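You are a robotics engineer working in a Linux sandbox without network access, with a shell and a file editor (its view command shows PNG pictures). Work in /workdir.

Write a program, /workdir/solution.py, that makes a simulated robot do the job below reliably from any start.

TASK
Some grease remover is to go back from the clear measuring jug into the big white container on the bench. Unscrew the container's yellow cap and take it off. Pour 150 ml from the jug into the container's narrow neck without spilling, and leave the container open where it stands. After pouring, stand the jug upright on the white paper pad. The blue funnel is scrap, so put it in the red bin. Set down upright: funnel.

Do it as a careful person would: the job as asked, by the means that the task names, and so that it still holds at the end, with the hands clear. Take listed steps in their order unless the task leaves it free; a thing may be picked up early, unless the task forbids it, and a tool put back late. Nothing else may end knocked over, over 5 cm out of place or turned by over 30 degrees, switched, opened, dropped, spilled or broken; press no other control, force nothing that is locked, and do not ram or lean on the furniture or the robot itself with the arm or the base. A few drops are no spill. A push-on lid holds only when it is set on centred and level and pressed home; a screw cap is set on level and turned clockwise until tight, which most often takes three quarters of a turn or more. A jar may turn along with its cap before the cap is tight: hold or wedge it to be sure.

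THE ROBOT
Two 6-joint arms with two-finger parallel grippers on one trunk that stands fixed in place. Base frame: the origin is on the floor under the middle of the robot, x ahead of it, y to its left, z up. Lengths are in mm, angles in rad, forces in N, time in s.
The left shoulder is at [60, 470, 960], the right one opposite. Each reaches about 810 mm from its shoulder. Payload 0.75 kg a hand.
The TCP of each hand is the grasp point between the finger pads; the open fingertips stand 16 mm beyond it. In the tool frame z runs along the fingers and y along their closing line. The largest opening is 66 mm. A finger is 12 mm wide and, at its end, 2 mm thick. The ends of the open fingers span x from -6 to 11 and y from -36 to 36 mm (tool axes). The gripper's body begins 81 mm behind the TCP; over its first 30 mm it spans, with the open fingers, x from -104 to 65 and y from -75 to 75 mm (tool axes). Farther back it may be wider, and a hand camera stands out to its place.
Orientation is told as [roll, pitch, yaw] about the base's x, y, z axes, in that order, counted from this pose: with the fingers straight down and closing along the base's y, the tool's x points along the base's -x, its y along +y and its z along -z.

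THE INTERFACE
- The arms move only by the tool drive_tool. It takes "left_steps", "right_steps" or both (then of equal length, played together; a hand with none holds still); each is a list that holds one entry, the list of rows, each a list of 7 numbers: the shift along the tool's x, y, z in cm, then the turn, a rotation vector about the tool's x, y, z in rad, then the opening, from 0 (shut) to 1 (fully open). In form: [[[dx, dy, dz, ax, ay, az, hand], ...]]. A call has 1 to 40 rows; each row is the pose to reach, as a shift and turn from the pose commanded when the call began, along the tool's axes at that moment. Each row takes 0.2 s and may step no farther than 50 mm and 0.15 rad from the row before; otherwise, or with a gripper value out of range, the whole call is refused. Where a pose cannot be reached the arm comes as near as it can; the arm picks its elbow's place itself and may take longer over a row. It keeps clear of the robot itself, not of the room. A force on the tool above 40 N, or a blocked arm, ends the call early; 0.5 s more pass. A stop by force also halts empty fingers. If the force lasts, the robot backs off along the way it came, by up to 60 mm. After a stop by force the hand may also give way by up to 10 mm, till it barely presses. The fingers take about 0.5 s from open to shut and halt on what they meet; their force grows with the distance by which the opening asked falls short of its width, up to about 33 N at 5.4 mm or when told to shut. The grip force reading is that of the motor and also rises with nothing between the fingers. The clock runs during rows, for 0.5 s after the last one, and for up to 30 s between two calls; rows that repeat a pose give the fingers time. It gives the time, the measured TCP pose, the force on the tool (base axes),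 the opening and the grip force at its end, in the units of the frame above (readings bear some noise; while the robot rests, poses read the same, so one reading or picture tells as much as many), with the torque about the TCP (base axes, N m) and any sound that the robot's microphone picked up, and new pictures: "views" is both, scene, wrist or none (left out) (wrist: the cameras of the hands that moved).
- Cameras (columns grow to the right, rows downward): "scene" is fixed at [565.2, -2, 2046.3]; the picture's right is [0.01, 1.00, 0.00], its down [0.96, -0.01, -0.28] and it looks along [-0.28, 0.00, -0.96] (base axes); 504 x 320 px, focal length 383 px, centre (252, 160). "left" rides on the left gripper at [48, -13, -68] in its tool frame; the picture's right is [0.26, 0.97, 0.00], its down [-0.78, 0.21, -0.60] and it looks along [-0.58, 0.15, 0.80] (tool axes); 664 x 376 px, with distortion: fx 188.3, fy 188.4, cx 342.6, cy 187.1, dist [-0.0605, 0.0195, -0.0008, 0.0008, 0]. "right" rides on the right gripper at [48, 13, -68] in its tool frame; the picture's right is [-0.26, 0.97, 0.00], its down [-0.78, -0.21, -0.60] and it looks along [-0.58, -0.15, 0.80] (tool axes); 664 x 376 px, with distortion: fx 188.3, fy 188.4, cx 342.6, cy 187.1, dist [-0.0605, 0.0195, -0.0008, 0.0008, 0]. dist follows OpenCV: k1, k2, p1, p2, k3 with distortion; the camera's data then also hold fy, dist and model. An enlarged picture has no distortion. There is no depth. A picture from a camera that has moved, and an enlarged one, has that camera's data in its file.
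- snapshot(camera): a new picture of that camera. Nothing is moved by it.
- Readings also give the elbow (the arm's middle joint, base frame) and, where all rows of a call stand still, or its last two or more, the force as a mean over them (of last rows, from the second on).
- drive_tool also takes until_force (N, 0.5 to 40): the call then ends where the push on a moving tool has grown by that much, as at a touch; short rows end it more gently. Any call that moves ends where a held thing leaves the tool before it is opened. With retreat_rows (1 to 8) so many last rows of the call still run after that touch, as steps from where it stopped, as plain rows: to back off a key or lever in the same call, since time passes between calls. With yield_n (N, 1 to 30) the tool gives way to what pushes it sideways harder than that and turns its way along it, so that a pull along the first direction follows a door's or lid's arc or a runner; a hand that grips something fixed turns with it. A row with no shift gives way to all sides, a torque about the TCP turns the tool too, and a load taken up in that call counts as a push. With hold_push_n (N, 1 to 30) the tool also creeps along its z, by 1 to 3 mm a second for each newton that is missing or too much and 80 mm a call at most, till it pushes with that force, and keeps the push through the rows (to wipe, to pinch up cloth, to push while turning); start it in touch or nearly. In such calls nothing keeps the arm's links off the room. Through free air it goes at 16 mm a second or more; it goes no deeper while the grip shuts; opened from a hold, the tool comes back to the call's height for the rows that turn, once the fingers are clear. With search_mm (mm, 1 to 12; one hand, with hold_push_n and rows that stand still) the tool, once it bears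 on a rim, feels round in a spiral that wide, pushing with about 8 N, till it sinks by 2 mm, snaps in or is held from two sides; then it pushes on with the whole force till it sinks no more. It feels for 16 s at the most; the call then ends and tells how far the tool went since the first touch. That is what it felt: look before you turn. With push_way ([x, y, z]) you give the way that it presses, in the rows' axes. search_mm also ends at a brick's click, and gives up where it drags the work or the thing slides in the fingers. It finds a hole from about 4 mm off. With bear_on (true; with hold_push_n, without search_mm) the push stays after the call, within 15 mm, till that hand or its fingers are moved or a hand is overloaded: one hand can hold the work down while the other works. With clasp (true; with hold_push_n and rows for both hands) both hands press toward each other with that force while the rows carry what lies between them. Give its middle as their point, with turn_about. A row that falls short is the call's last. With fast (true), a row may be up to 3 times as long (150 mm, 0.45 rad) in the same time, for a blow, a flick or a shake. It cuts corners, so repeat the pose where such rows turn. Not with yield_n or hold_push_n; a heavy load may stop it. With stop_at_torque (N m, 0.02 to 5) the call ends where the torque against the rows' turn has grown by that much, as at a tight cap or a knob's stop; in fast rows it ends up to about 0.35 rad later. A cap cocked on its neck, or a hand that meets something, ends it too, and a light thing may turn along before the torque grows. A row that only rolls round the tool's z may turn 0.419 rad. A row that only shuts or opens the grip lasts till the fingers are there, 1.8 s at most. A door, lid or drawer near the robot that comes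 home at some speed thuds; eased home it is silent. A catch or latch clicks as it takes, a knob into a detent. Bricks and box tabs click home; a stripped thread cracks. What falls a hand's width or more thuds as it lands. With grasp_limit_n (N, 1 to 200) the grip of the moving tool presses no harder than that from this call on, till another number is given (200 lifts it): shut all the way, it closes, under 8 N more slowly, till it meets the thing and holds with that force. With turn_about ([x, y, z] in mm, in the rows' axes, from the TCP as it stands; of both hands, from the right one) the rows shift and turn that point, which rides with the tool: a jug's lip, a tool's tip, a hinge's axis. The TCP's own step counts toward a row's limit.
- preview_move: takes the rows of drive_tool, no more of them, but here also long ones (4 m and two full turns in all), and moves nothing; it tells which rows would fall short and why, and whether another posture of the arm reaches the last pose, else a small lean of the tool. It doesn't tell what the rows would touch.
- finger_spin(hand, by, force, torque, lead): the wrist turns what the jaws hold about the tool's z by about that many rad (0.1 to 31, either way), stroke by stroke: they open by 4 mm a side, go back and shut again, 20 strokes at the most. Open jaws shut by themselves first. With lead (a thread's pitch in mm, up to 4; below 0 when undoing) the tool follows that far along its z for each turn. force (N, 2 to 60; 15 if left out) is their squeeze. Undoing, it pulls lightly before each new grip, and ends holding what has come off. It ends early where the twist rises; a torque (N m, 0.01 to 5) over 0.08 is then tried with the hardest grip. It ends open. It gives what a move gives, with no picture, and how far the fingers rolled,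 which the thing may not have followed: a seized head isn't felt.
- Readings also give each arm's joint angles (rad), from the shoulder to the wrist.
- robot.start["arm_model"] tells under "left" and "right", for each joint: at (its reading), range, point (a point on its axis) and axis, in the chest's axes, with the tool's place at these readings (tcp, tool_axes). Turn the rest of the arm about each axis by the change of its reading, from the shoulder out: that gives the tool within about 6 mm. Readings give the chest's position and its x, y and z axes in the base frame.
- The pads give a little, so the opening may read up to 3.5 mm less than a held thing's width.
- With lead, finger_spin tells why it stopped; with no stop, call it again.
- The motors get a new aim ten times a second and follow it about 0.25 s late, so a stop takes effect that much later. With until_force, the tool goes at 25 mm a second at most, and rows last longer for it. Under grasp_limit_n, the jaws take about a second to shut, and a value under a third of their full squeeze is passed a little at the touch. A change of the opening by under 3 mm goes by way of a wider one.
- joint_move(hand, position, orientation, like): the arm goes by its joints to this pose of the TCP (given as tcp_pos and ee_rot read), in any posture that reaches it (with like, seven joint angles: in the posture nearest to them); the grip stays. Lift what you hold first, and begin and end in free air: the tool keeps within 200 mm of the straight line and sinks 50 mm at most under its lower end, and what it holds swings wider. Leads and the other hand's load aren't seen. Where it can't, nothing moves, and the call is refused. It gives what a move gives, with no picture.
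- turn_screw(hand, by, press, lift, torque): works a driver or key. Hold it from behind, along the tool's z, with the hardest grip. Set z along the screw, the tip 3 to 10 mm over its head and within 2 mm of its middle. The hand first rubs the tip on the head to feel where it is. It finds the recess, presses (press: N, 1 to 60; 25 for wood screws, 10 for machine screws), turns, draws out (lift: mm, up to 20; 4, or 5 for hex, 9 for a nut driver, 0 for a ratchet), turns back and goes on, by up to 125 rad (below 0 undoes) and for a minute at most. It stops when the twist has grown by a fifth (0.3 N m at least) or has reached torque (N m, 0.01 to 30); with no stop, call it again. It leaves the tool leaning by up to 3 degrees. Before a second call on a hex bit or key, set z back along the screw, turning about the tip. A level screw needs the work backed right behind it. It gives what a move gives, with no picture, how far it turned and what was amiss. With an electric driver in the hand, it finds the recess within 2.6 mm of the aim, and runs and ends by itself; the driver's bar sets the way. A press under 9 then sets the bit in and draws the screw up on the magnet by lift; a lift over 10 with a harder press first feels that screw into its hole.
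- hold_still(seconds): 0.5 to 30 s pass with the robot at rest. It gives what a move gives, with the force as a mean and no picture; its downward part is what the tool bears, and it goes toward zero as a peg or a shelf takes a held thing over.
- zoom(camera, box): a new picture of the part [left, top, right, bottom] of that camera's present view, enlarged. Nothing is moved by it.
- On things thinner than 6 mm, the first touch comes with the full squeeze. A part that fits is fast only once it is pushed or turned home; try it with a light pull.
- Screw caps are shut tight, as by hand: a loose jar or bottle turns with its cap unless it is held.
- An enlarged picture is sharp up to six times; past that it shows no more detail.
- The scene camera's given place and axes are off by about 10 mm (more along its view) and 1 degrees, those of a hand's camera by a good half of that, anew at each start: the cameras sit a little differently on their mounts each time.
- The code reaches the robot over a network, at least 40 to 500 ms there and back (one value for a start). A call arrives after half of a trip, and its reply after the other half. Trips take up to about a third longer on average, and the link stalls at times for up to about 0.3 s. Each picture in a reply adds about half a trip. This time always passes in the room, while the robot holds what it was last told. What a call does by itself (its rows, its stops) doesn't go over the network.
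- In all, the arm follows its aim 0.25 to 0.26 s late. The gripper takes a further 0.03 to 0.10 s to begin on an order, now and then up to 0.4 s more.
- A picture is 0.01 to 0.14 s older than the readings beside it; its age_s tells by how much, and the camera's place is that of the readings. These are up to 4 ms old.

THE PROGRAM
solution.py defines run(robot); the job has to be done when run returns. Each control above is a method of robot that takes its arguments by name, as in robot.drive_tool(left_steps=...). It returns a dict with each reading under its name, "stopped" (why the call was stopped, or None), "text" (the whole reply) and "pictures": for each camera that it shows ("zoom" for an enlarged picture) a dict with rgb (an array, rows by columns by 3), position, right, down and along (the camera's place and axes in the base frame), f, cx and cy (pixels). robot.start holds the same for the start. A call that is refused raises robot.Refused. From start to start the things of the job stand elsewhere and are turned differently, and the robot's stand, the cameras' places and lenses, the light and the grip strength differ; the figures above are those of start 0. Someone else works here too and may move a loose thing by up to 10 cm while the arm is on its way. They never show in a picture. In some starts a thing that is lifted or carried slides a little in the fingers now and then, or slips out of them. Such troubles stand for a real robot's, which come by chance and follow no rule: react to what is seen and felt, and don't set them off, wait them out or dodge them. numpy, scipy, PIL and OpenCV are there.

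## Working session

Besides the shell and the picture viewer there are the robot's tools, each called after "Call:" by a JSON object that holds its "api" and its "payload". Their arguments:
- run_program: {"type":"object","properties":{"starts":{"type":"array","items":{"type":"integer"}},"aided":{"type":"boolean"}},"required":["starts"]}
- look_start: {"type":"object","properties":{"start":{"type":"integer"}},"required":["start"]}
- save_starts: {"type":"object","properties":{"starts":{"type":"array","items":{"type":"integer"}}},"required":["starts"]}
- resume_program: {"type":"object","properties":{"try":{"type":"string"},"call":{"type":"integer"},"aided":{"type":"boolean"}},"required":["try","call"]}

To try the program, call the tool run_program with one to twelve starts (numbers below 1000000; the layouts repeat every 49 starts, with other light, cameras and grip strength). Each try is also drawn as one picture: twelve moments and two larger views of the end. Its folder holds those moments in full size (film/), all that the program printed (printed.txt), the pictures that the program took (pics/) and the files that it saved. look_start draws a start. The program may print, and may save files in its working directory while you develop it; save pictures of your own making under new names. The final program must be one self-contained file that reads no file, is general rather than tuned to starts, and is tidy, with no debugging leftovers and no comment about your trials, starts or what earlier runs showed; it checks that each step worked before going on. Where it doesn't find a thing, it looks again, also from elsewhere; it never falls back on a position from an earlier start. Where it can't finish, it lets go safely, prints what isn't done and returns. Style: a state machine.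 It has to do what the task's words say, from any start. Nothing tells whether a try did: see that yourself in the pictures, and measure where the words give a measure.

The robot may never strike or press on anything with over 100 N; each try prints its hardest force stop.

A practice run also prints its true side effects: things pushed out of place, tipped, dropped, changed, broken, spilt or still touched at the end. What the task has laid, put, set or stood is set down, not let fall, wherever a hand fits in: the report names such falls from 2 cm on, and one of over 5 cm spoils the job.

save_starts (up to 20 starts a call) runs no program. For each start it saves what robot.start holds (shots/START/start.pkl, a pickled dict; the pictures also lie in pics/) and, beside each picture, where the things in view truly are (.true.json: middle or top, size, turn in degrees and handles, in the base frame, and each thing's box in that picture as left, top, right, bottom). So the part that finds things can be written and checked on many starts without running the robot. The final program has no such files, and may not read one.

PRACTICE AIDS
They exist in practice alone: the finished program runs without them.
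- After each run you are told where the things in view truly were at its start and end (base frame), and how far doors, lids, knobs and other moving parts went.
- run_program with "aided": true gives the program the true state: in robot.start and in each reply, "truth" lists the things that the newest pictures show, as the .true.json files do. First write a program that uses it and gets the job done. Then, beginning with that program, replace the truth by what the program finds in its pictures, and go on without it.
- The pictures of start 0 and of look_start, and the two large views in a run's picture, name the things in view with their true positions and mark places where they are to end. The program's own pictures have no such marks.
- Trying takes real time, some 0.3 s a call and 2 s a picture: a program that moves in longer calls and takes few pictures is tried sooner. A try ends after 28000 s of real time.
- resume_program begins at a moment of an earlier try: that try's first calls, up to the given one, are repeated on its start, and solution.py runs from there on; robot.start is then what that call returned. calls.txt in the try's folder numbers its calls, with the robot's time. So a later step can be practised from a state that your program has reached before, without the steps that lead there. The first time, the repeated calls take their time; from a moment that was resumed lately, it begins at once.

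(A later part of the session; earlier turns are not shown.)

```bash
cd /workdir; ls; ls runs | tail -20; wc -l src/*; cat dev/build.sh; cat dev/lg.sh; cat dev/harness.py
```

```text
dev
pics
runs
shots
solution.py
src
start0
034_start11
034_start2
034_start26
034_start30
034_start6
034_start7
034_start8
034_start9
035_start12
035_start13
035_start14
035_start15
035_start16
035_start17
035_start18
035_start19
035_start20
035_start21
035_start22
035_start6
  224 src/a_base.py
   67 src/b_jug.py
  173 src/c_vision.py
  213 src/d_things.py
  177 src/e_room.py
  241 src/f_plan.py
  160 src/g_arm.py
  112 src/h_eyes.py
  145 src/i_pour.py
  396 src/j_job.py
 1908 total
#!/bin/bash
# build.sh final | build.sh dev [stop states] [max setbacks]
cd /workdir; cat src/*.py > solution.py
if [ "$1" != final ]; then cat dev/harness.py >> solution.py; echo "STOP_AT = '$2'.split(); MAX_SETBACKS = ${3:-99}; SKIP = '$4'.split()" >> solution.py; fi
python3 -m py_compile solution.py && wc -l solution.py; rm -rf __pycache__
#!/bin/bash
# lg.sh RUN from_call [to_call] [grep -v pattern]
r=$(ls -d /workdir/runs/$1* | head -1)
awk -v a=${2:-0} -v b=${3:-9999} '{n=substr($2,2)+0; if(n>=a&&n<=b) print}' $r/log.txt | grep -v -E "${4:-^$}" | sed -E 's/ +/ /g; s/\[ /[/g; s/v[0-9]{3}_[a-z]+ //; s/\.0\b//g' | cut -c1-170


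# ================================================================ development harness
import pickle as _pk, os as _os, glob as _gl, time as _tm, sys as _sys, traceback as _tb
np.set_printoptions(suppress=True, linewidth=200, precision=2)
_LOG = open("log.txt", "w", buffering=1); _J = [None]; _N = [0]; _CALLS = [0]; _LAST = [None]
def _log(*a):
    t = _J[0].link.readings["clock"] if _J[0] else 0
    print("%6.1f #%d" % (t, _CALLS[0]), *a, file=_LOG)
def _d(T): return "(%.0f %.0f %.0f y%.0f t%.1f)" % (*T[:3, 3], math.degrees(yaw_of(T)), math.degrees(tilt_of(T)))
def _wrap(cls, name, after):
    f = getattr(cls, name)
    def g(self, *a, **k):
        r = f(self, *a, **k); after(self, r, *a, **k); return r
    setattr(cls, name, g)
def _truth(*names):
    ts = _J[0].link.readings.get("truth") or []
    return " ".join("%s=%s y%s t%s" % (t["name"].split()[-1], t.get("centre", t.get("top")), t.get("yaw"), t.get("tilt")) for t in ts if t["name"].split()[-1] in names)
_TN = {"funnel's cone": "funnel", "bin's front": "bin", "open container": "container", "container's end": "container", "cap": "lid"}
_take = Link.take
def _tk(self, reply):
    if reply is not self.robot.start: _CALLS[0] += 1
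    if reply.get("stopped"): _log("STOP", reply["stopped"])
    if "reach" in reply.get("text", "") and reply is not self.robot.start: _log("TEXT", [l for l in reply["text"].split("\n") if "reach" in l])
    for k in reply:
        if "sound" in k and reply[k]: _log("SOUND", reply[k])
    return _take(self, reply)
Link.take = _tk
_view = Eyes.view
def _vw(self, camera, picture):
    v = _view(self, camera, picture)
    if picture is not self.lenses[camera]:
        v.raw = dict(picture=picture, T=pose(v.p, v.R), gains=self.gains[camera], camera=camera, truth=self.link.readings.get("truth"),
                     joints=dict(self.room.joints), widths={s: self.link.readings[s + "_width"] for s in OTHER})
        _LAST[0] = v
    return v
Eyes.view = _vw
_fit = fit; _BEST = {}
def fit(view, model, x0, spread, reaches, start=None, covers=()):
    r = _fit(view, model, x0, spread, reaches, start, covers)
    if reaches[-1] == 2 and r[0] >= getattr(view, "top", (-1,))[0]: view.top = (r[0], model, r[1], covers)
    return r
def _keep(tag, **more):
    v = _LAST[0]
    if v is None or not hasattr(v, "top"): return ""
    score, (points, curves, _), x, covers = v.top; im = v.raw["picture"]["rgb"][:, :, ::-1].copy(); uv = v.project(points(x))
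    for o in covers: cv2.polylines(im, [np.clip(o, -3000, 3000).astype(np.int32)], True, (0, 128, 255), 1)
    for (n, k, sg, *cov), col in zip(curves(uv, 2), [(0,255,0),(0,255,255),(255,0,255),(255,255,0),(0,0,255),(255,128,0),(255,255,255),(0,128,255)] * 2):
        if not len(sg): continue
        seg, t, _ = probes(uv, sg, 6); c = uv[seg[:, 0]] * (1 - t) + uv[seg[:, 1]] * t
        for o in cov: c = c[~within(c, o)]
        for p in c:
            if np.abs(p).max() < 3000: cv2.circle(im, tuple(((p - .5) * 16).astype(int)), 14, col, -1, cv2.LINE_AA, 4)
    if v.R[2, 1] > 0.2 and v.raw["camera"] != "scene": im = cv2.rotate(im, cv2.ROTATE_180)
    name = "v%03d_%s" % (_CALLS[0], tag.replace(" ", "").replace("'", "")); cv2.imwrite(name + ".jpg", im, [1, 88])
    raw = dict(v.raw, covers=covers, **more); raw["picture"] = dict(raw["picture"], rgb=cv2.imencode(".png", raw["picture"]["rgb"])[1])
    _pk.dump(raw, open(name + ".pk", "wb")); return name
_wrap(Eyes, "examine", lambda s, r, cam, name, guess, yaws=None: _log("examine", cam, name, _d(guess), "->", "%.2f" % r[0], _d(r[1]), _keep(name, guess=guess), _truth(_TN.get(name, name))))
_wrap(Eyes, "refine", lambda s, r, side, name, guess, pivot, *a: _log("refine", side, name, "%.2f" % r[0], "d", carry(r[1], pivot) - carry(guess, pivot), _d(r[1]), _keep("r" + name, guess=guess), _truth(_TN.get(name, name))))
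_wrap(Eyes, "gauge", lambda s, r, guess, *a: _log("gauge %.2f ml %.1f" % (r[0], r[2]), "d", carry(r[1], JUG_MIDDLE) - carry(guess, JUG_MIDDLE), _d(r[1]), _keep("gauge", guess=guess), _truth("jug")))
_wrap(Eyes, "align", lambda s, r, *a: _log("align", s.offset))
def _al(s, tag):
    G = fk(s.side, s.goal); _log(tag, s.side, s.pose[:3, 3].round(0), "err", (s.pose[:3, 3] - G[:3, 3]).round(1), "%.1fdeg" % math.degrees(np.linalg.norm(rotvec(s.pose[:3, :3] @ G[:3, :3].T))),
        "w %.1f" % s.width, "F", s.link.readings[s.side + "_ft_force"], "bend %.2f" % (s.q[2] - CRANK))
_wrap(Arm, "follow", lambda s, r, *a, **k: _al(s, "  mv"))
_wrap(Arm, "grip", lambda s, r, *a, **k: _al(s, "  grip"))
def _neck(f):
    def g(s, *a):
        try: f(s, *a)
        finally: _log("neck %.2f" % _LAST[0].top[0], carry(s.frame, s.mouth) - s.mouth, np.degrees(s.frame[:2, 2]), _keep("neck", mouth=s.mouth, frame=s.frame), _truth("container"))
    return g
Pour.see_neck = _neck(Pour.see_neck)
def _top(f):
    def g(s):
        F = np.eye(4)
        try: F = f(s); return F
        finally: _log("top %.2f" % _LAST[0].top[0], carry(F, s.mouth) - s.mouth, np.degrees(F[:2, 2]), _keep("top", guess=s.eyes.room.things["container"]))
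    return g
Pour.see_container = _top(Pour.see_container)
def _jug(f):
    def g(s, *a):
        r = -1; guess = s.frame @ s.jug
        try: r = f(s, *a); return r
        finally: _log("JUG %.2f ml %.1f (%.1f) tilt %.2f head %.0f roll %.1f lip" % (_LAST[0].top[0], r, s.ml, math.degrees(tilt_of(s.jug)), s.ml - brim_volume(tilt_of(s.jug)), math.degrees(s.jug[2, 1])),
                      ((carry(s.jug, JUG_LIP) - s.mouth) @ rotz(s.azimuth)).round(1), _keep("jug", guess=guess, frame=s.frame, ml=s.ml), _truth("jug"))
    return g
Pour.see_jug = _jug(Pour.see_jug)
_choose = Job.choose
def _ch(s):
    s.done |= set(SKIP); return _choose(s)
Job.choose = _ch
_best = best
def best(plans, what):
    p = _best(plans, what); _log("plan", what, p.side, "%.1f" % p.cost); return p

def run(robot):
    key = "%.1f_%s" % (robot.start["clock"], robot.start["right_tcp_pos"])
    state, job = "survey", None
    if robot.start["clock"] > 0:
        for f in sorted(_gl.glob("/workdir/runs/*/state_*.pkl"), reverse=True):
            with open(f, "rb") as h:
                t, p = _pk.load(h).split("_")
                if abs(float(t) - robot.start["clock"]) < 0.35 and np.abs(np.array(eval(p)) - robot.start["right_tcp_pos"]).max() < 3:
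                    state, _CALLS[0], job = _load(h, robot); _J[0] = job; job.link.take(robot.start); _log("RESUMED", f); break
        assert job, "no saved state for " + key
    global HEADS, FLOWS
    if int(robot.start["right_tcp_pos"][0] * 10 + robot.start["left_tcp_pos"][2] * 10 + .5) % 3 == 0: HEADS, FLOWS = (52, 62), (2.5, 2.5)
    print("flows", FLOWS)
    job = _J[0] = job or Job(robot); t0 = _tm.time(); setbacks = 0
    for _ in range(150):
        _log("STATE", state, "cpu %.0f real %.0f" % (_tm.process_time(), _tm.time() - t0))
        _save(job, state)
        if state == "end" or state in STOP_AT: break
        try:
            state = getattr(job, state)()
        except Setback as trouble:
            _log("SETBACK", trouble); print("#%d %s:" % (_CALLS[0], state), end=" "); setbacks += 1
            if setbacks > MAX_SETBACKS: print(trouble); break
            state = job.recover(trouble)
    job.report(); print("ml", job.full, job.ml, "real %.0f" % (_tm.time() - t0))
class _P(_pk.Pickler):
    def persistent_id(self, o):
        if o is _J[0].link.robot: return "robot"
        if isinstance(o, type) and o.__name__ in globals() and globals()[o.__name__] is o and o.__module__ == Job.__module__: return o.__name__
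def _save(job, state):
    r = job.link.readings
    with open("state_%03d_%s.pkl" % (_CALLS[0], state), "wb") as h:
        _pk.dump("%.1f_%s" % (r["clock"], r["right_tcp_pos"]), h); r.pop("pictures", None); _P(h, 2).dump((state, _CALLS[0], job))
def _load(h, robot):
    class U(_pk.Unpickler):
        def persistent_load(self, i): return robot if i == "robot" else globals()[i]
    return U(h).load()
```

```bash
cd /workdir; cat src/a_base.py src/b_jug.py src/c_vision.py
```

```text
"""Pours 150 ml from the measuring jug back into the container, then puts the jug and the funnel away.

The overhead camera finds the things and the hand cameras refine each grasp, both by fitting outlines of known
shapes. One hand holds the container while the other unscrews the cap. The right hand pours while the left
hand's camera watches the neck, the lip and the liquid from the side. Lengths are in mm, angles in rad.
"""
import itertools
import math
from typing import NamedTuple

import cv2
import numpy as np
from scipy.optimize import brentq
from scipy.spatial.transform import Rotation

AMOUNT = 150.0
BENCH = 800.0
CAP_SEAT, MOUTH_HEIGHT, PAD_TOP, BIN_FLOOR = 264.0, 266.0, 9.0, 4.0
UP = np.array([0.0, 0.0, 1.0])
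OTHER = {"left": "right", "right": "left"}
RANDOM = np.random.default_rng(0)


class Setback(Exception):
    """A step did not work; the state machine looks again and tries anew."""


# ---------------------------------------------------------------- geometry

def unit(v):
    return np.asarray(v, float) / np.linalg.norm(v)


def rotz(a):
    c, s = math.cos(a), math.sin(a)
    return np.array([[c, -s, 0], [s, c, 0], [0, 0, 1.0]])


def roty(a):
    c, s = math.cos(a), math.sin(a)
    return np.array([[c, 0, s], [0, 1.0, 0], [-s, 0, c]])


def turn(vector):
    return cv2.Rodrigues(np.asarray(vector, float))[0]


def rotvec(R):
    return Rotation.from_matrix(R).as_rotvec()


def heading(a):
    return np.array([math.cos(a), math.sin(a), 0.0])


def wrap(a):
    return (a + math.pi) % (2 * math.pi) - math.pi


def pose(p, R=np.eye(3)):
    T = np.eye(4)
    T[:3, :3], T[:3, 3] = R, p
    return T


def inverse(T):
    return pose(-T[:3, 3] @ T[:3, :3], T[:3, :3].T)


def carry(T, points):
    return np.asarray(points, float) @ T[:3, :3].T + T[:3, 3]


def yaw_of(T):
    return math.atan2(T[1, 0], T[0, 0])


def tilt_of(T):
    return math.acos(min(1.0, T[2, 2]))


def apart(A, B):
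    return float(np.linalg.norm(A[:3, 3] - B[:3, 3]))


def twist(A, B):
    return float(np.linalg.norm(rotvec(A[:3, :3].T @ B[:3, :3])))


def shifted(T, by):
    return pose(T[:3, 3] + by, T[:3, :3])


def backed(T, distance):
    return shifted(T, -distance * T[:3, 2])


def swung(T, centre, vector):
    """T turned about a point by a rotation vector, both in the base frame."""
    R = turn(vector)
    return pose(centre + R @ (T[:3, 3] - centre), R @ T[:3, :3])


def moved(T, x, pivot):
    """T shifted by x[:3] and turned by x[3:6] about its own point pivot."""
    return shifted(swung(T, carry(T, pivot), x[3:6]), x[:3])


def blend(A, B, t):
    return pose(A[:3, 3] + t * (B[:3, 3] - A[:3, 3]), A[:3, :3] @ turn(t * rotvec(A[:3, :3].T @ B[:3, :3])))


def line(*corners):
    """Poses close together on straight lines through the corners."""
    poses = [corners[0]]
    for A, B in zip(corners, corners[1:]):
        n = max(1, math.ceil(apart(A, B) / 25), math.ceil(twist(A, B) / 0.15))
        poses += [blend(A, B, (i + 1) / n) for i in range(n)]
    return poses


def ring(r, z, n=48):
    a = np.arange(n) * 2 * math.pi / n
    return np.stack([r * np.cos(a), r * np.sin(a), np.full(n, float(z))], 1)


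def box(xs, ys, zs):
    return np.array([[x, y, z] for z in zs for x in xs for y in ys], float)


# ---------------------------------------------------------------- kinematics

R_DOWN = np.diag([-1.0, 1.0, -1.0])
SHOULDER = {"left": np.array([60.0, 470.0, 960.0]), "right": np.array([60.0, -470.0, 960.0])}
MIRROR = {"left": np.array([-1.0, 1, 1, -1, 1, -1]), "right": np.ones(6)}
UPPER, FORE, HAND, CRANK = 305.9, 300.0, 199.7, 0.196
Q_LO = np.array([-3.054, -1.815, 0.035, -3.054, -1.832, -3.054])
Q_HI = np.array([3.054, 1.221, 3.106, 3.054, 2.199, 3.054])
PARK = np.array([-0.7, -0.45, 1.7, 0.0, 1.7, 0.0])
LENS = {"left": np.array([48.0, -13.0, -68.0]), "right": np.array([48.0, 13.0, -68.0])}


def tool(p, azimuth, dip):
    """Fingers that point along azimuth and dip below the level, close level and have the camera underneath."""
    return pose(p, rotz(azimuth) @ roty(dip - math.pi / 2) @ R_DOWN)


def gaze(side, eye, target, aside=0.0):
    """The tool's pose that has its camera at eye and the target in the picture, clear of the fingers."""
    d = unit(target - eye)
    R = tool(eye, math.atan2(d[1], d[0]) + aside, 0.2 - math.asin(d[2]))[:3, :3]
    return pose(eye - R @ LENS[side], R)


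def hinges(angles, i, j):
    R = np.tile(np.eye(3), (len(angles), 1, 1))
    R[:, i, i] = R[:, j, j] = np.cos(angles)
    R[:, j, i], R[:, i, j] = np.sin(angles), -np.sin(angles)
    return R


def chain(side, Q):
    """Elbows, wrists and tool poses for rows of joint angles."""
    q = (np.atleast_2d(Q) * MIRROR[side]).T
    base = hinges(q[0], 0, 1)
    elbow = SHOULDER[side] + (base @ hinges(q[1] + CRANK, 2, 0))[:, :, 2] * UPPER
    fore = base @ hinges(q[1] + q[2], 2, 0)
    wrist = elbow + fore[:, :, 2] * FORE
    T = np.tile(np.eye(4), (len(wrist), 1, 1))
    T[:, :3, :3] = fore @ hinges(q[3], 0, 1) @ hinges(q[4], 2, 0) @ hinges(q[5], 0, 1)
    T[:, :3, 3] = wrist + T[:, :3, 2] * HAND
    return elbow, wrist, T


def outreach(Q):
    """How far the wrist stays from the upright axis of the shoulder, near which the arm loses its way."""
    return (UPPER * np.sin(Q[:, 1] + CRANK) + FORE * np.sin(Q[:, 1] + Q[:, 2])).min()


def fk(side, q):
    return chain(side, q)[2][0]


def ik(side, T):
    w = T[:3, 3] - T[:3, 2] * HAND - SHOULDER[side]
    c = (w @ w - UPPER ** 2 - FORE ** 2) / (2 * UPPER * FORE)
    if abs(c) > 0.99:
        return []
    bend = math.acos(c)
    q0 = math.atan2(w[1], w[0])
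    q1 = math.atan2(math.hypot(w[0], w[1]), w[2]) - math.atan2(FORE * math.sin(bend), UPPER + FORE * c) - CRANK
    W = (rotz(q0) @ roty(q1 + bend + CRANK)).T @ T[:3, :3]
    both = (np.array([q0, q1, bend + CRANK, math.atan2(s * W[1, 2], s * W[0, 2]), s * math.acos(max(-1, min(1, W[2, 2]))),
                      math.atan2(s * W[2, 1], -s * W[2, 0])]) * MIRROR[side] for s in (1, -1))
    return [q for q in both if np.all(q > Q_LO + 0.04) and np.all(q < Q_HI - 0.04)]


def trace(side, poses, near):
    """Joint angles along the poses, each in the posture nearest to the one before; None if out of reach."""
    Q = []
    for T in poses:
        options = ik(side, T)
        if not options:
            return None
        near = min(options, key=lambda q: np.abs(q - near).sum())
        Q.append(near)
    return np.array(Q)


def traces(side, poses):
    """The joint paths along the poses, one for each posture of the wrist."""
    return [Q for Q in (trace(side, poses, q) for q in ik(side, poses[0])) if Q is not None]


def resampled(side, Q, stride, swing):
    """The joint path in even steps, none of which takes the tool farther than stride or a joint than swing."""
    fine = np.vstack([np.linspace(a, b, int(np.abs(b - a).max() / 0.04) + 2)[:-1] for a, b in zip(Q, Q[1:])] + [Q[-1]])
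    T = chain(side, fine)[2]
    spin = np.linalg.norm(np.diff(T[:, :3, :3], axis=0), axis=(1, 2)) / math.sqrt(2)
    size = np.max([np.linalg.norm(np.diff(T[:, :3, 3], axis=0), axis=1) / stride, spin / swing,
                   (np.abs(np.diff(fine, axis=0)) / np.maximum(swing, [0, 0, 0, 0.11, 0, 0.11])).max(1)], axis=0)
    s = np.append(0, np.cumsum(size + 1e-9))
    even = np.linspace(0, s[-1], math.ceil(s[-1]) + 1)
    return np.stack([np.interp(even, s, joint) for joint in fine.T], 1)


# ---------------------------------------------------------------- the jug and its liquid

JUG_LIP = np.array([-70.0, 0.0, 144.0])
JUG_MIDDLE = np.array([0.0, 0.0, 70.0])
JUG_FLOOR = 4.6
MARK_HEIGHTS = (37.7, 52.8, 67.3, 81.4, 95.1, 108.4, 121.3)


def jug_wall(z):
    return 50.1 + 0.067 * z


def jug_rim(n=96):
    a = np.linspace(-math.pi, math.pi, n, endpoint=False)
    spout = np.exp(-(a / math.radians(17.5)) ** 2)
    r = 58.6 + 11.4 * spout
    return np.stack([-r * np.cos(a), r * np.sin(a), 144.5 - 0.5 * spout], 1)


def jug_marks():
    """For each mark of the scale four points along it, then a short stroke across its end."""
    points = []
    for k, z in enumerate(MARK_HEIGHTS):
        first, last = -110.5, -100.5 if k % 2 else -93.0
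        a = np.radians([*np.linspace(first + 1, last - 1, 4), first, first])
        h = z + np.array([0, 0, 0, 0, -0.3, 0.3])
        points.append(np.stack([jug_wall(h) * np.cos(a), jug_wall(h) * np.sin(a), h], 1))
    return np.vstack(points)


JUG = np.vstack([jug_rim(), ring(jug_wall(1.5), 1.5), ring(jug_wall(110), 110), jug_marks()])
SLICES = np.linspace(JUG_FLOOR, 144, 141)[:-1] + (144 - JUG_FLOOR) / 280


def volume(level, slope):
    """Millilitres below a surface that cuts the jug's axis at level and rises by slope toward the spout."""
    r = 48.3 + 0.0635 * SLICES
    d = np.clip((SLICES - level) / (max(slope, 0.02) * r), -1, 1)
    return (r * r * (np.arccos(d) - d * np.sqrt(1 - d * d))).sum() * (144 - JUG_FLOOR) / 140e3


def brim_volume(tilt):
    return volume(JUG_LIP[2] + (JUG_LIP[0] + 1) * math.tan(tilt), math.tan(tilt))


def brim_tilt(ml):
    return brentq(lambda tilt: brim_volume(tilt) - np.clip(ml, 20, 900), 0.2, 1.45)


def liquid(ml, up, n=64):
    """The corners of the liquid in the jug's frame: a ring on the floor, then the ring of the surface."""
    g = np.array([up[0], up[1], 0.0]) / up[2]
    level = brentq(lambda z: volume(z, np.linalg.norm(g)) - max(ml, 5), -600, 300, xtol=1e-6)
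    e = ring(1, 0, n)
    room = level - JUG_FLOOR - 48.3 * (e @ g)
    low = e * 48.3 + UP * JUG_FLOOR
    top = low + np.clip(room / (1 + 0.058 * (e @ g)), 0, 139)[:, None] * (e * 0.058 + UP)
    dry = np.minimum(room, 0)[:, None] * g / max(g @ g, 1e-9)
    return np.vstack([low + dry, top + dry])


def pour_pose(lip, azimuth, tilt):
    """The jug's pose with its lip at that place, pouring toward azimuth."""
    R = rotz(azimuth + math.pi) @ roty(-tilt)
    return pose(np.array(lip, float) - R @ JUG_LIP, R)


# ---------------------------------------------------------------- pictures and outline fitting

def camera_pose(picture):
    u, _, vt = np.linalg.svd(np.array([picture["right"], picture["down"], picture["along"]], float).T)
    return pose(picture["position"], u @ vt)


def grey_gains(rgb):
    """Gains that take the camera's colour cast out of what is nearly grey."""
    px = rgb.reshape(-1, 3).astype(np.float32)
    px = px[(px.min(1) > 60) & (px.max(1) < 240) & (np.ptp(px, axis=1) < 0.25 * px.max(1))]
    return np.median(px[:, 1:2] / px, axis=0) if len(px) else np.ones(3, np.float32)


def sample(image, uv):
    uv = np.asarray(uv, np.float32) - 0.5
    return cv2.remap(image, uv[..., 0], uv[..., 1], cv2.INTER_LINEAR, borderMode=cv2.BORDER_REPLICATE)


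class View:
    """A picture taken from the camera pose T, with its feature maps."""

    def __init__(self, picture, T, gains):
        self.p, self.R = T[:3, 3], T[:3, :3]
        self.f = np.array([picture["f"], picture.get("fy", picture["f"])], float)
        self.c = np.array([picture["cx"], picture["cy"]], float)
        self.dist = np.array(picture.get("dist", np.zeros(5)), float)
        self.size = np.array(picture["rgb"].shape[1::-1])
        self.image = cv2.GaussianBlur(picture["rgb"].astype(np.float32), (0, 0), 0.6) * gains
        self.maps = {}

    def project(self, points):
        X = (np.asarray(points, float) - self.p) @ self.R
        x = X[..., :2] / np.maximum(X[..., 2:], 5)
        if self.dist.any():
            r2 = np.minimum((x ** 2).sum(-1, keepdims=True), 6)
            x = x * (1 + self.dist[0] * r2 + self.dist[1] * r2 ** 2)
        return x * self.f + self.c

    def inside(self, uv):
        return np.all((uv > 2) & (uv < self.size - 2), axis=-1)

    def map(self, kind):
        if kind not in self.maps:
            r, g, b = cv2.split(self.image)
            total = (r + g + b) / 3 + 25
            recipes = {
                "yellow": lambda: np.clip((np.minimum(r, g) - b) / total / 0.45, 0, 1),
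                "brown": lambda: np.clip((r / 2 + g / 2 - b) / total / 0.2, -0.2, 1),
                "liquid": lambda: 0.35 * self.map("brown") - 0.9 * np.log(b + 25),
                "blue": lambda: np.clip((b - r) / total / 0.5, 0, 1),
                "red": lambda: np.clip((r - np.maximum(g, b)) / total / 0.5, 0, 1),
                "tick": lambda: np.clip((r - g) / total / 0.25, -0.3, 1),
                "tick end": lambda: self.map("tick"),
                "glint": lambda: np.clip(total - cv2.medianBlur(total, 5), 0, 20) / 12,
                "white": lambda: np.log(np.minimum(np.minimum(r, g), b) + 25) * 2,
                "dark": lambda: -np.log(total) * 2,
                "edge": lambda: self.image,
                "faint": lambda: self.image,
            }
            self.maps[kind] = recipes[kind]().astype(np.float32)
        return self.maps[kind]


def hull(uv, first=0):
    """The convex outline of picture points, as pairs of their numbers."""
    i = cv2.convexHull(uv.astype(np.float32), returnPoints=False)[:, 0] + first
    return np.stack([i, np.roll(i, -1)], 1)


def strand(n, first=0, closed=False):
    i = np.arange(n) + first
    return np.stack([i, np.roll(i, -1)], 1)[:n if closed else n - 1]


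def within(c, outline, margin=-0.7):
    d = np.roll(outline, -1, axis=0) - outline
    n = np.stack([d[:, 1], -d[:, 0]], 1) / (np.linalg.norm(d, axis=1)[:, None] + 1e-9)
    return (c @ n.T - (outline * n).sum(1)).max(1) < margin


def probes(uv, segments, spacing=3.0):
    """Points spread evenly over the segments: the segment of each, its share of the way along, and its normal."""
    d = uv[segments[:, 1]] - uv[segments[:, 0]]
    size = np.linalg.norm(d, axis=1) + 1e-9
    end = np.cumsum(size)
    count = int(np.clip(end[-1] / spacing, min(len(segments), 12), 160))
    s = (np.arange(count) + 0.5) * end[-1] / count
    k = np.searchsorted(end, s)
    return segments[k], (1 - (end[k] - s) / size[k])[:, None], np.stack([d[k, 1], -d[k, 0]], 1) / size[k, None]


def feel(view, kind, c, n, reach):
    """Looks along the normals n from the points c for a feature; gives its offset and how clear it is."""
    blur = max(1.0, reach / 5)
    o = np.arange(-reach - 3 * blur, reach + 3 * blur + 0.01, 0.5)
    along = np.stack([-n[:, 1], n[:, 0]], 1)
    across = o[None, :, None] * n[:, None]
    profile = sum(sample(view.map(kind), (c + k * along)[:, None] + across) for k in (-2, -1, 0, 1, 2)) / 5
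    k = np.arange(-int(6 * blur), int(6 * blur) + 1) * 0.5 / blur
    if kind in ("tick", "glint"):
        kernel = (1 - (k / 1.4) ** 2) * np.exp(-(k / 1.4) ** 2 / 2)
        kernel = kernel - kernel.mean()
        kernel = kernel / kernel[kernel > 0].sum() * 2 * blur ** 0.5
    else:
        kernel = -k * np.exp(-k ** 2 / 2)
        kernel = kernel / kernel[kernel > 0].sum()
    response = cv2.filter2D(profile, -1, kernel[None].astype(np.float32), borderType=cv2.BORDER_REPLICATE)
    if kind == "tick end":
        response = 2 * np.abs(response)
    if kind in ("edge", "faint"):
        response = np.linalg.norm(response, axis=2) / (profile.mean((1, 2))[:, None] + 25) * (2.5 if kind == "edge" else 5)
    before, here, after, o = response[:, :-2], response[:, 1:-1], response[:, 2:], o[1:-1]
    strength = np.minimum(here, 0.6 + 0.1 * here) * ((here >= before) & (here >= after) & (np.abs(o) <= reach))
    peak = np.arange(len(c)), (strength * np.exp(-(o / reach) ** 2 / 2)).argmax(1)
    bend = np.maximum(2 * here - before - after, 1e-6)[peak]
    return o[peak[1]] + 0.25 * np.clip((after - before)[peak] / bend, -1, 1), np.clip(strength[peak] / 0.15 - 0.5, 0, 1)


def fit(view, model, x0, spread, reaches, start=None, covers=()):
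    """Varies x till the curves of the model lie on the picture's features; x0 and spread are the prior.

    The model is (points(x), curves(uv, reach), weights); covers are outlines of what stands in front.
    Gives the weighted share of the curves that was found, and x.
    """
    points, curves, weights = model
    x0, spread = np.array(x0, float), np.array(spread, float)
    x = np.array(x0 if start is None else start, float)
    free = np.flatnonzero(spread > 0)
    for reach in reaches:
        uv = view.project(points(x))
        parts = []
        for name, kind, segments, *fronts in curves(uv, reach):
            if len(segments):
                seg, t, n = probes(uv, segments)
                c = uv[seg[:, 0]] * (1 - t) + uv[seg[:, 1]] * t
                shown = np.all([view.inside(c)] + [~within(c, o) for o in fronts] + [~within(c, o, 3) for o in covers], axis=0)
                if shown.any():
                    seg, t, n, c = seg[shown], t[shown], n[shown], c[shown]
                    offset, clear = feel(view, kind, c, n, reach)
                    share = np.full(len(c), 1 / max(len(c), 0.4 * len(shown)))
                    parts.append((seg, t, n, (c * n).sum(1) + offset, clear, share, np.full(len(c), name)))
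        if not parts:
            return 0.0, x
        seg, t, n, goal, clear, share, names = (np.concatenate(a) for a in zip(*parts))

        def at(p):
            q = view.project(points(p))
            return ((q[seg[:, 0]] * (1 - t) + q[seg[:, 1]] * t) * n).sum(1)

        now = at(x)
        J = np.stack([(at(x + 1e-3 * np.diag(spread)[i]) - now) / 1e-3 for i in free], 1)
        step = np.zeros(len(free))
        for _ in range(6):
            miss = goal - now - J @ step
            w = clear / (1 + (miss / max(0.6, reach / 4)) ** 2) * min(1.0, 100 / len(miss)) / max(0.5, reach / 5) ** 2
            step = np.linalg.solve(J.T @ (J * w[:, None]) + np.eye(len(free)), J.T @ (w * (goal - now)) - (x - x0)[free] / spread[free])
        x[free] += step * spread[free]
    found = share * clear * (np.abs(goal - at(x)) < 1.3)
    return sum(w * found[names == name].sum() for name, w in weights.items()) / sum(weights.values()), x


def best_fit(view, model, x0, spread, tries, reaches=(24, 16, 10, 6, 4, 3, 2), covers=()):
    """The best of several fits that begin at scattered values, and of some more that begin round the best of those."""
    def merit(found):
        return found[0] - 0.008 * np.sum(((found[1] - x0) / np.maximum(spread, 1e-6)) ** 2)

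    scatter = RANDOM.normal(size=(tries, len(x0))) * spread * np.linspace(0, 1, tries)[:, None] ** 0.5
    first = max((fit(view, model, x0, spread, reaches, x0 + s, covers) for s in scatter), key=merit)
    more = [fit(view, model, x0, spread, reaches[-6:], first[1] + 0.4 * s, covers) for s in scatter[::-1][:tries // 2]]
    return max([first] + more, key=merit)
```

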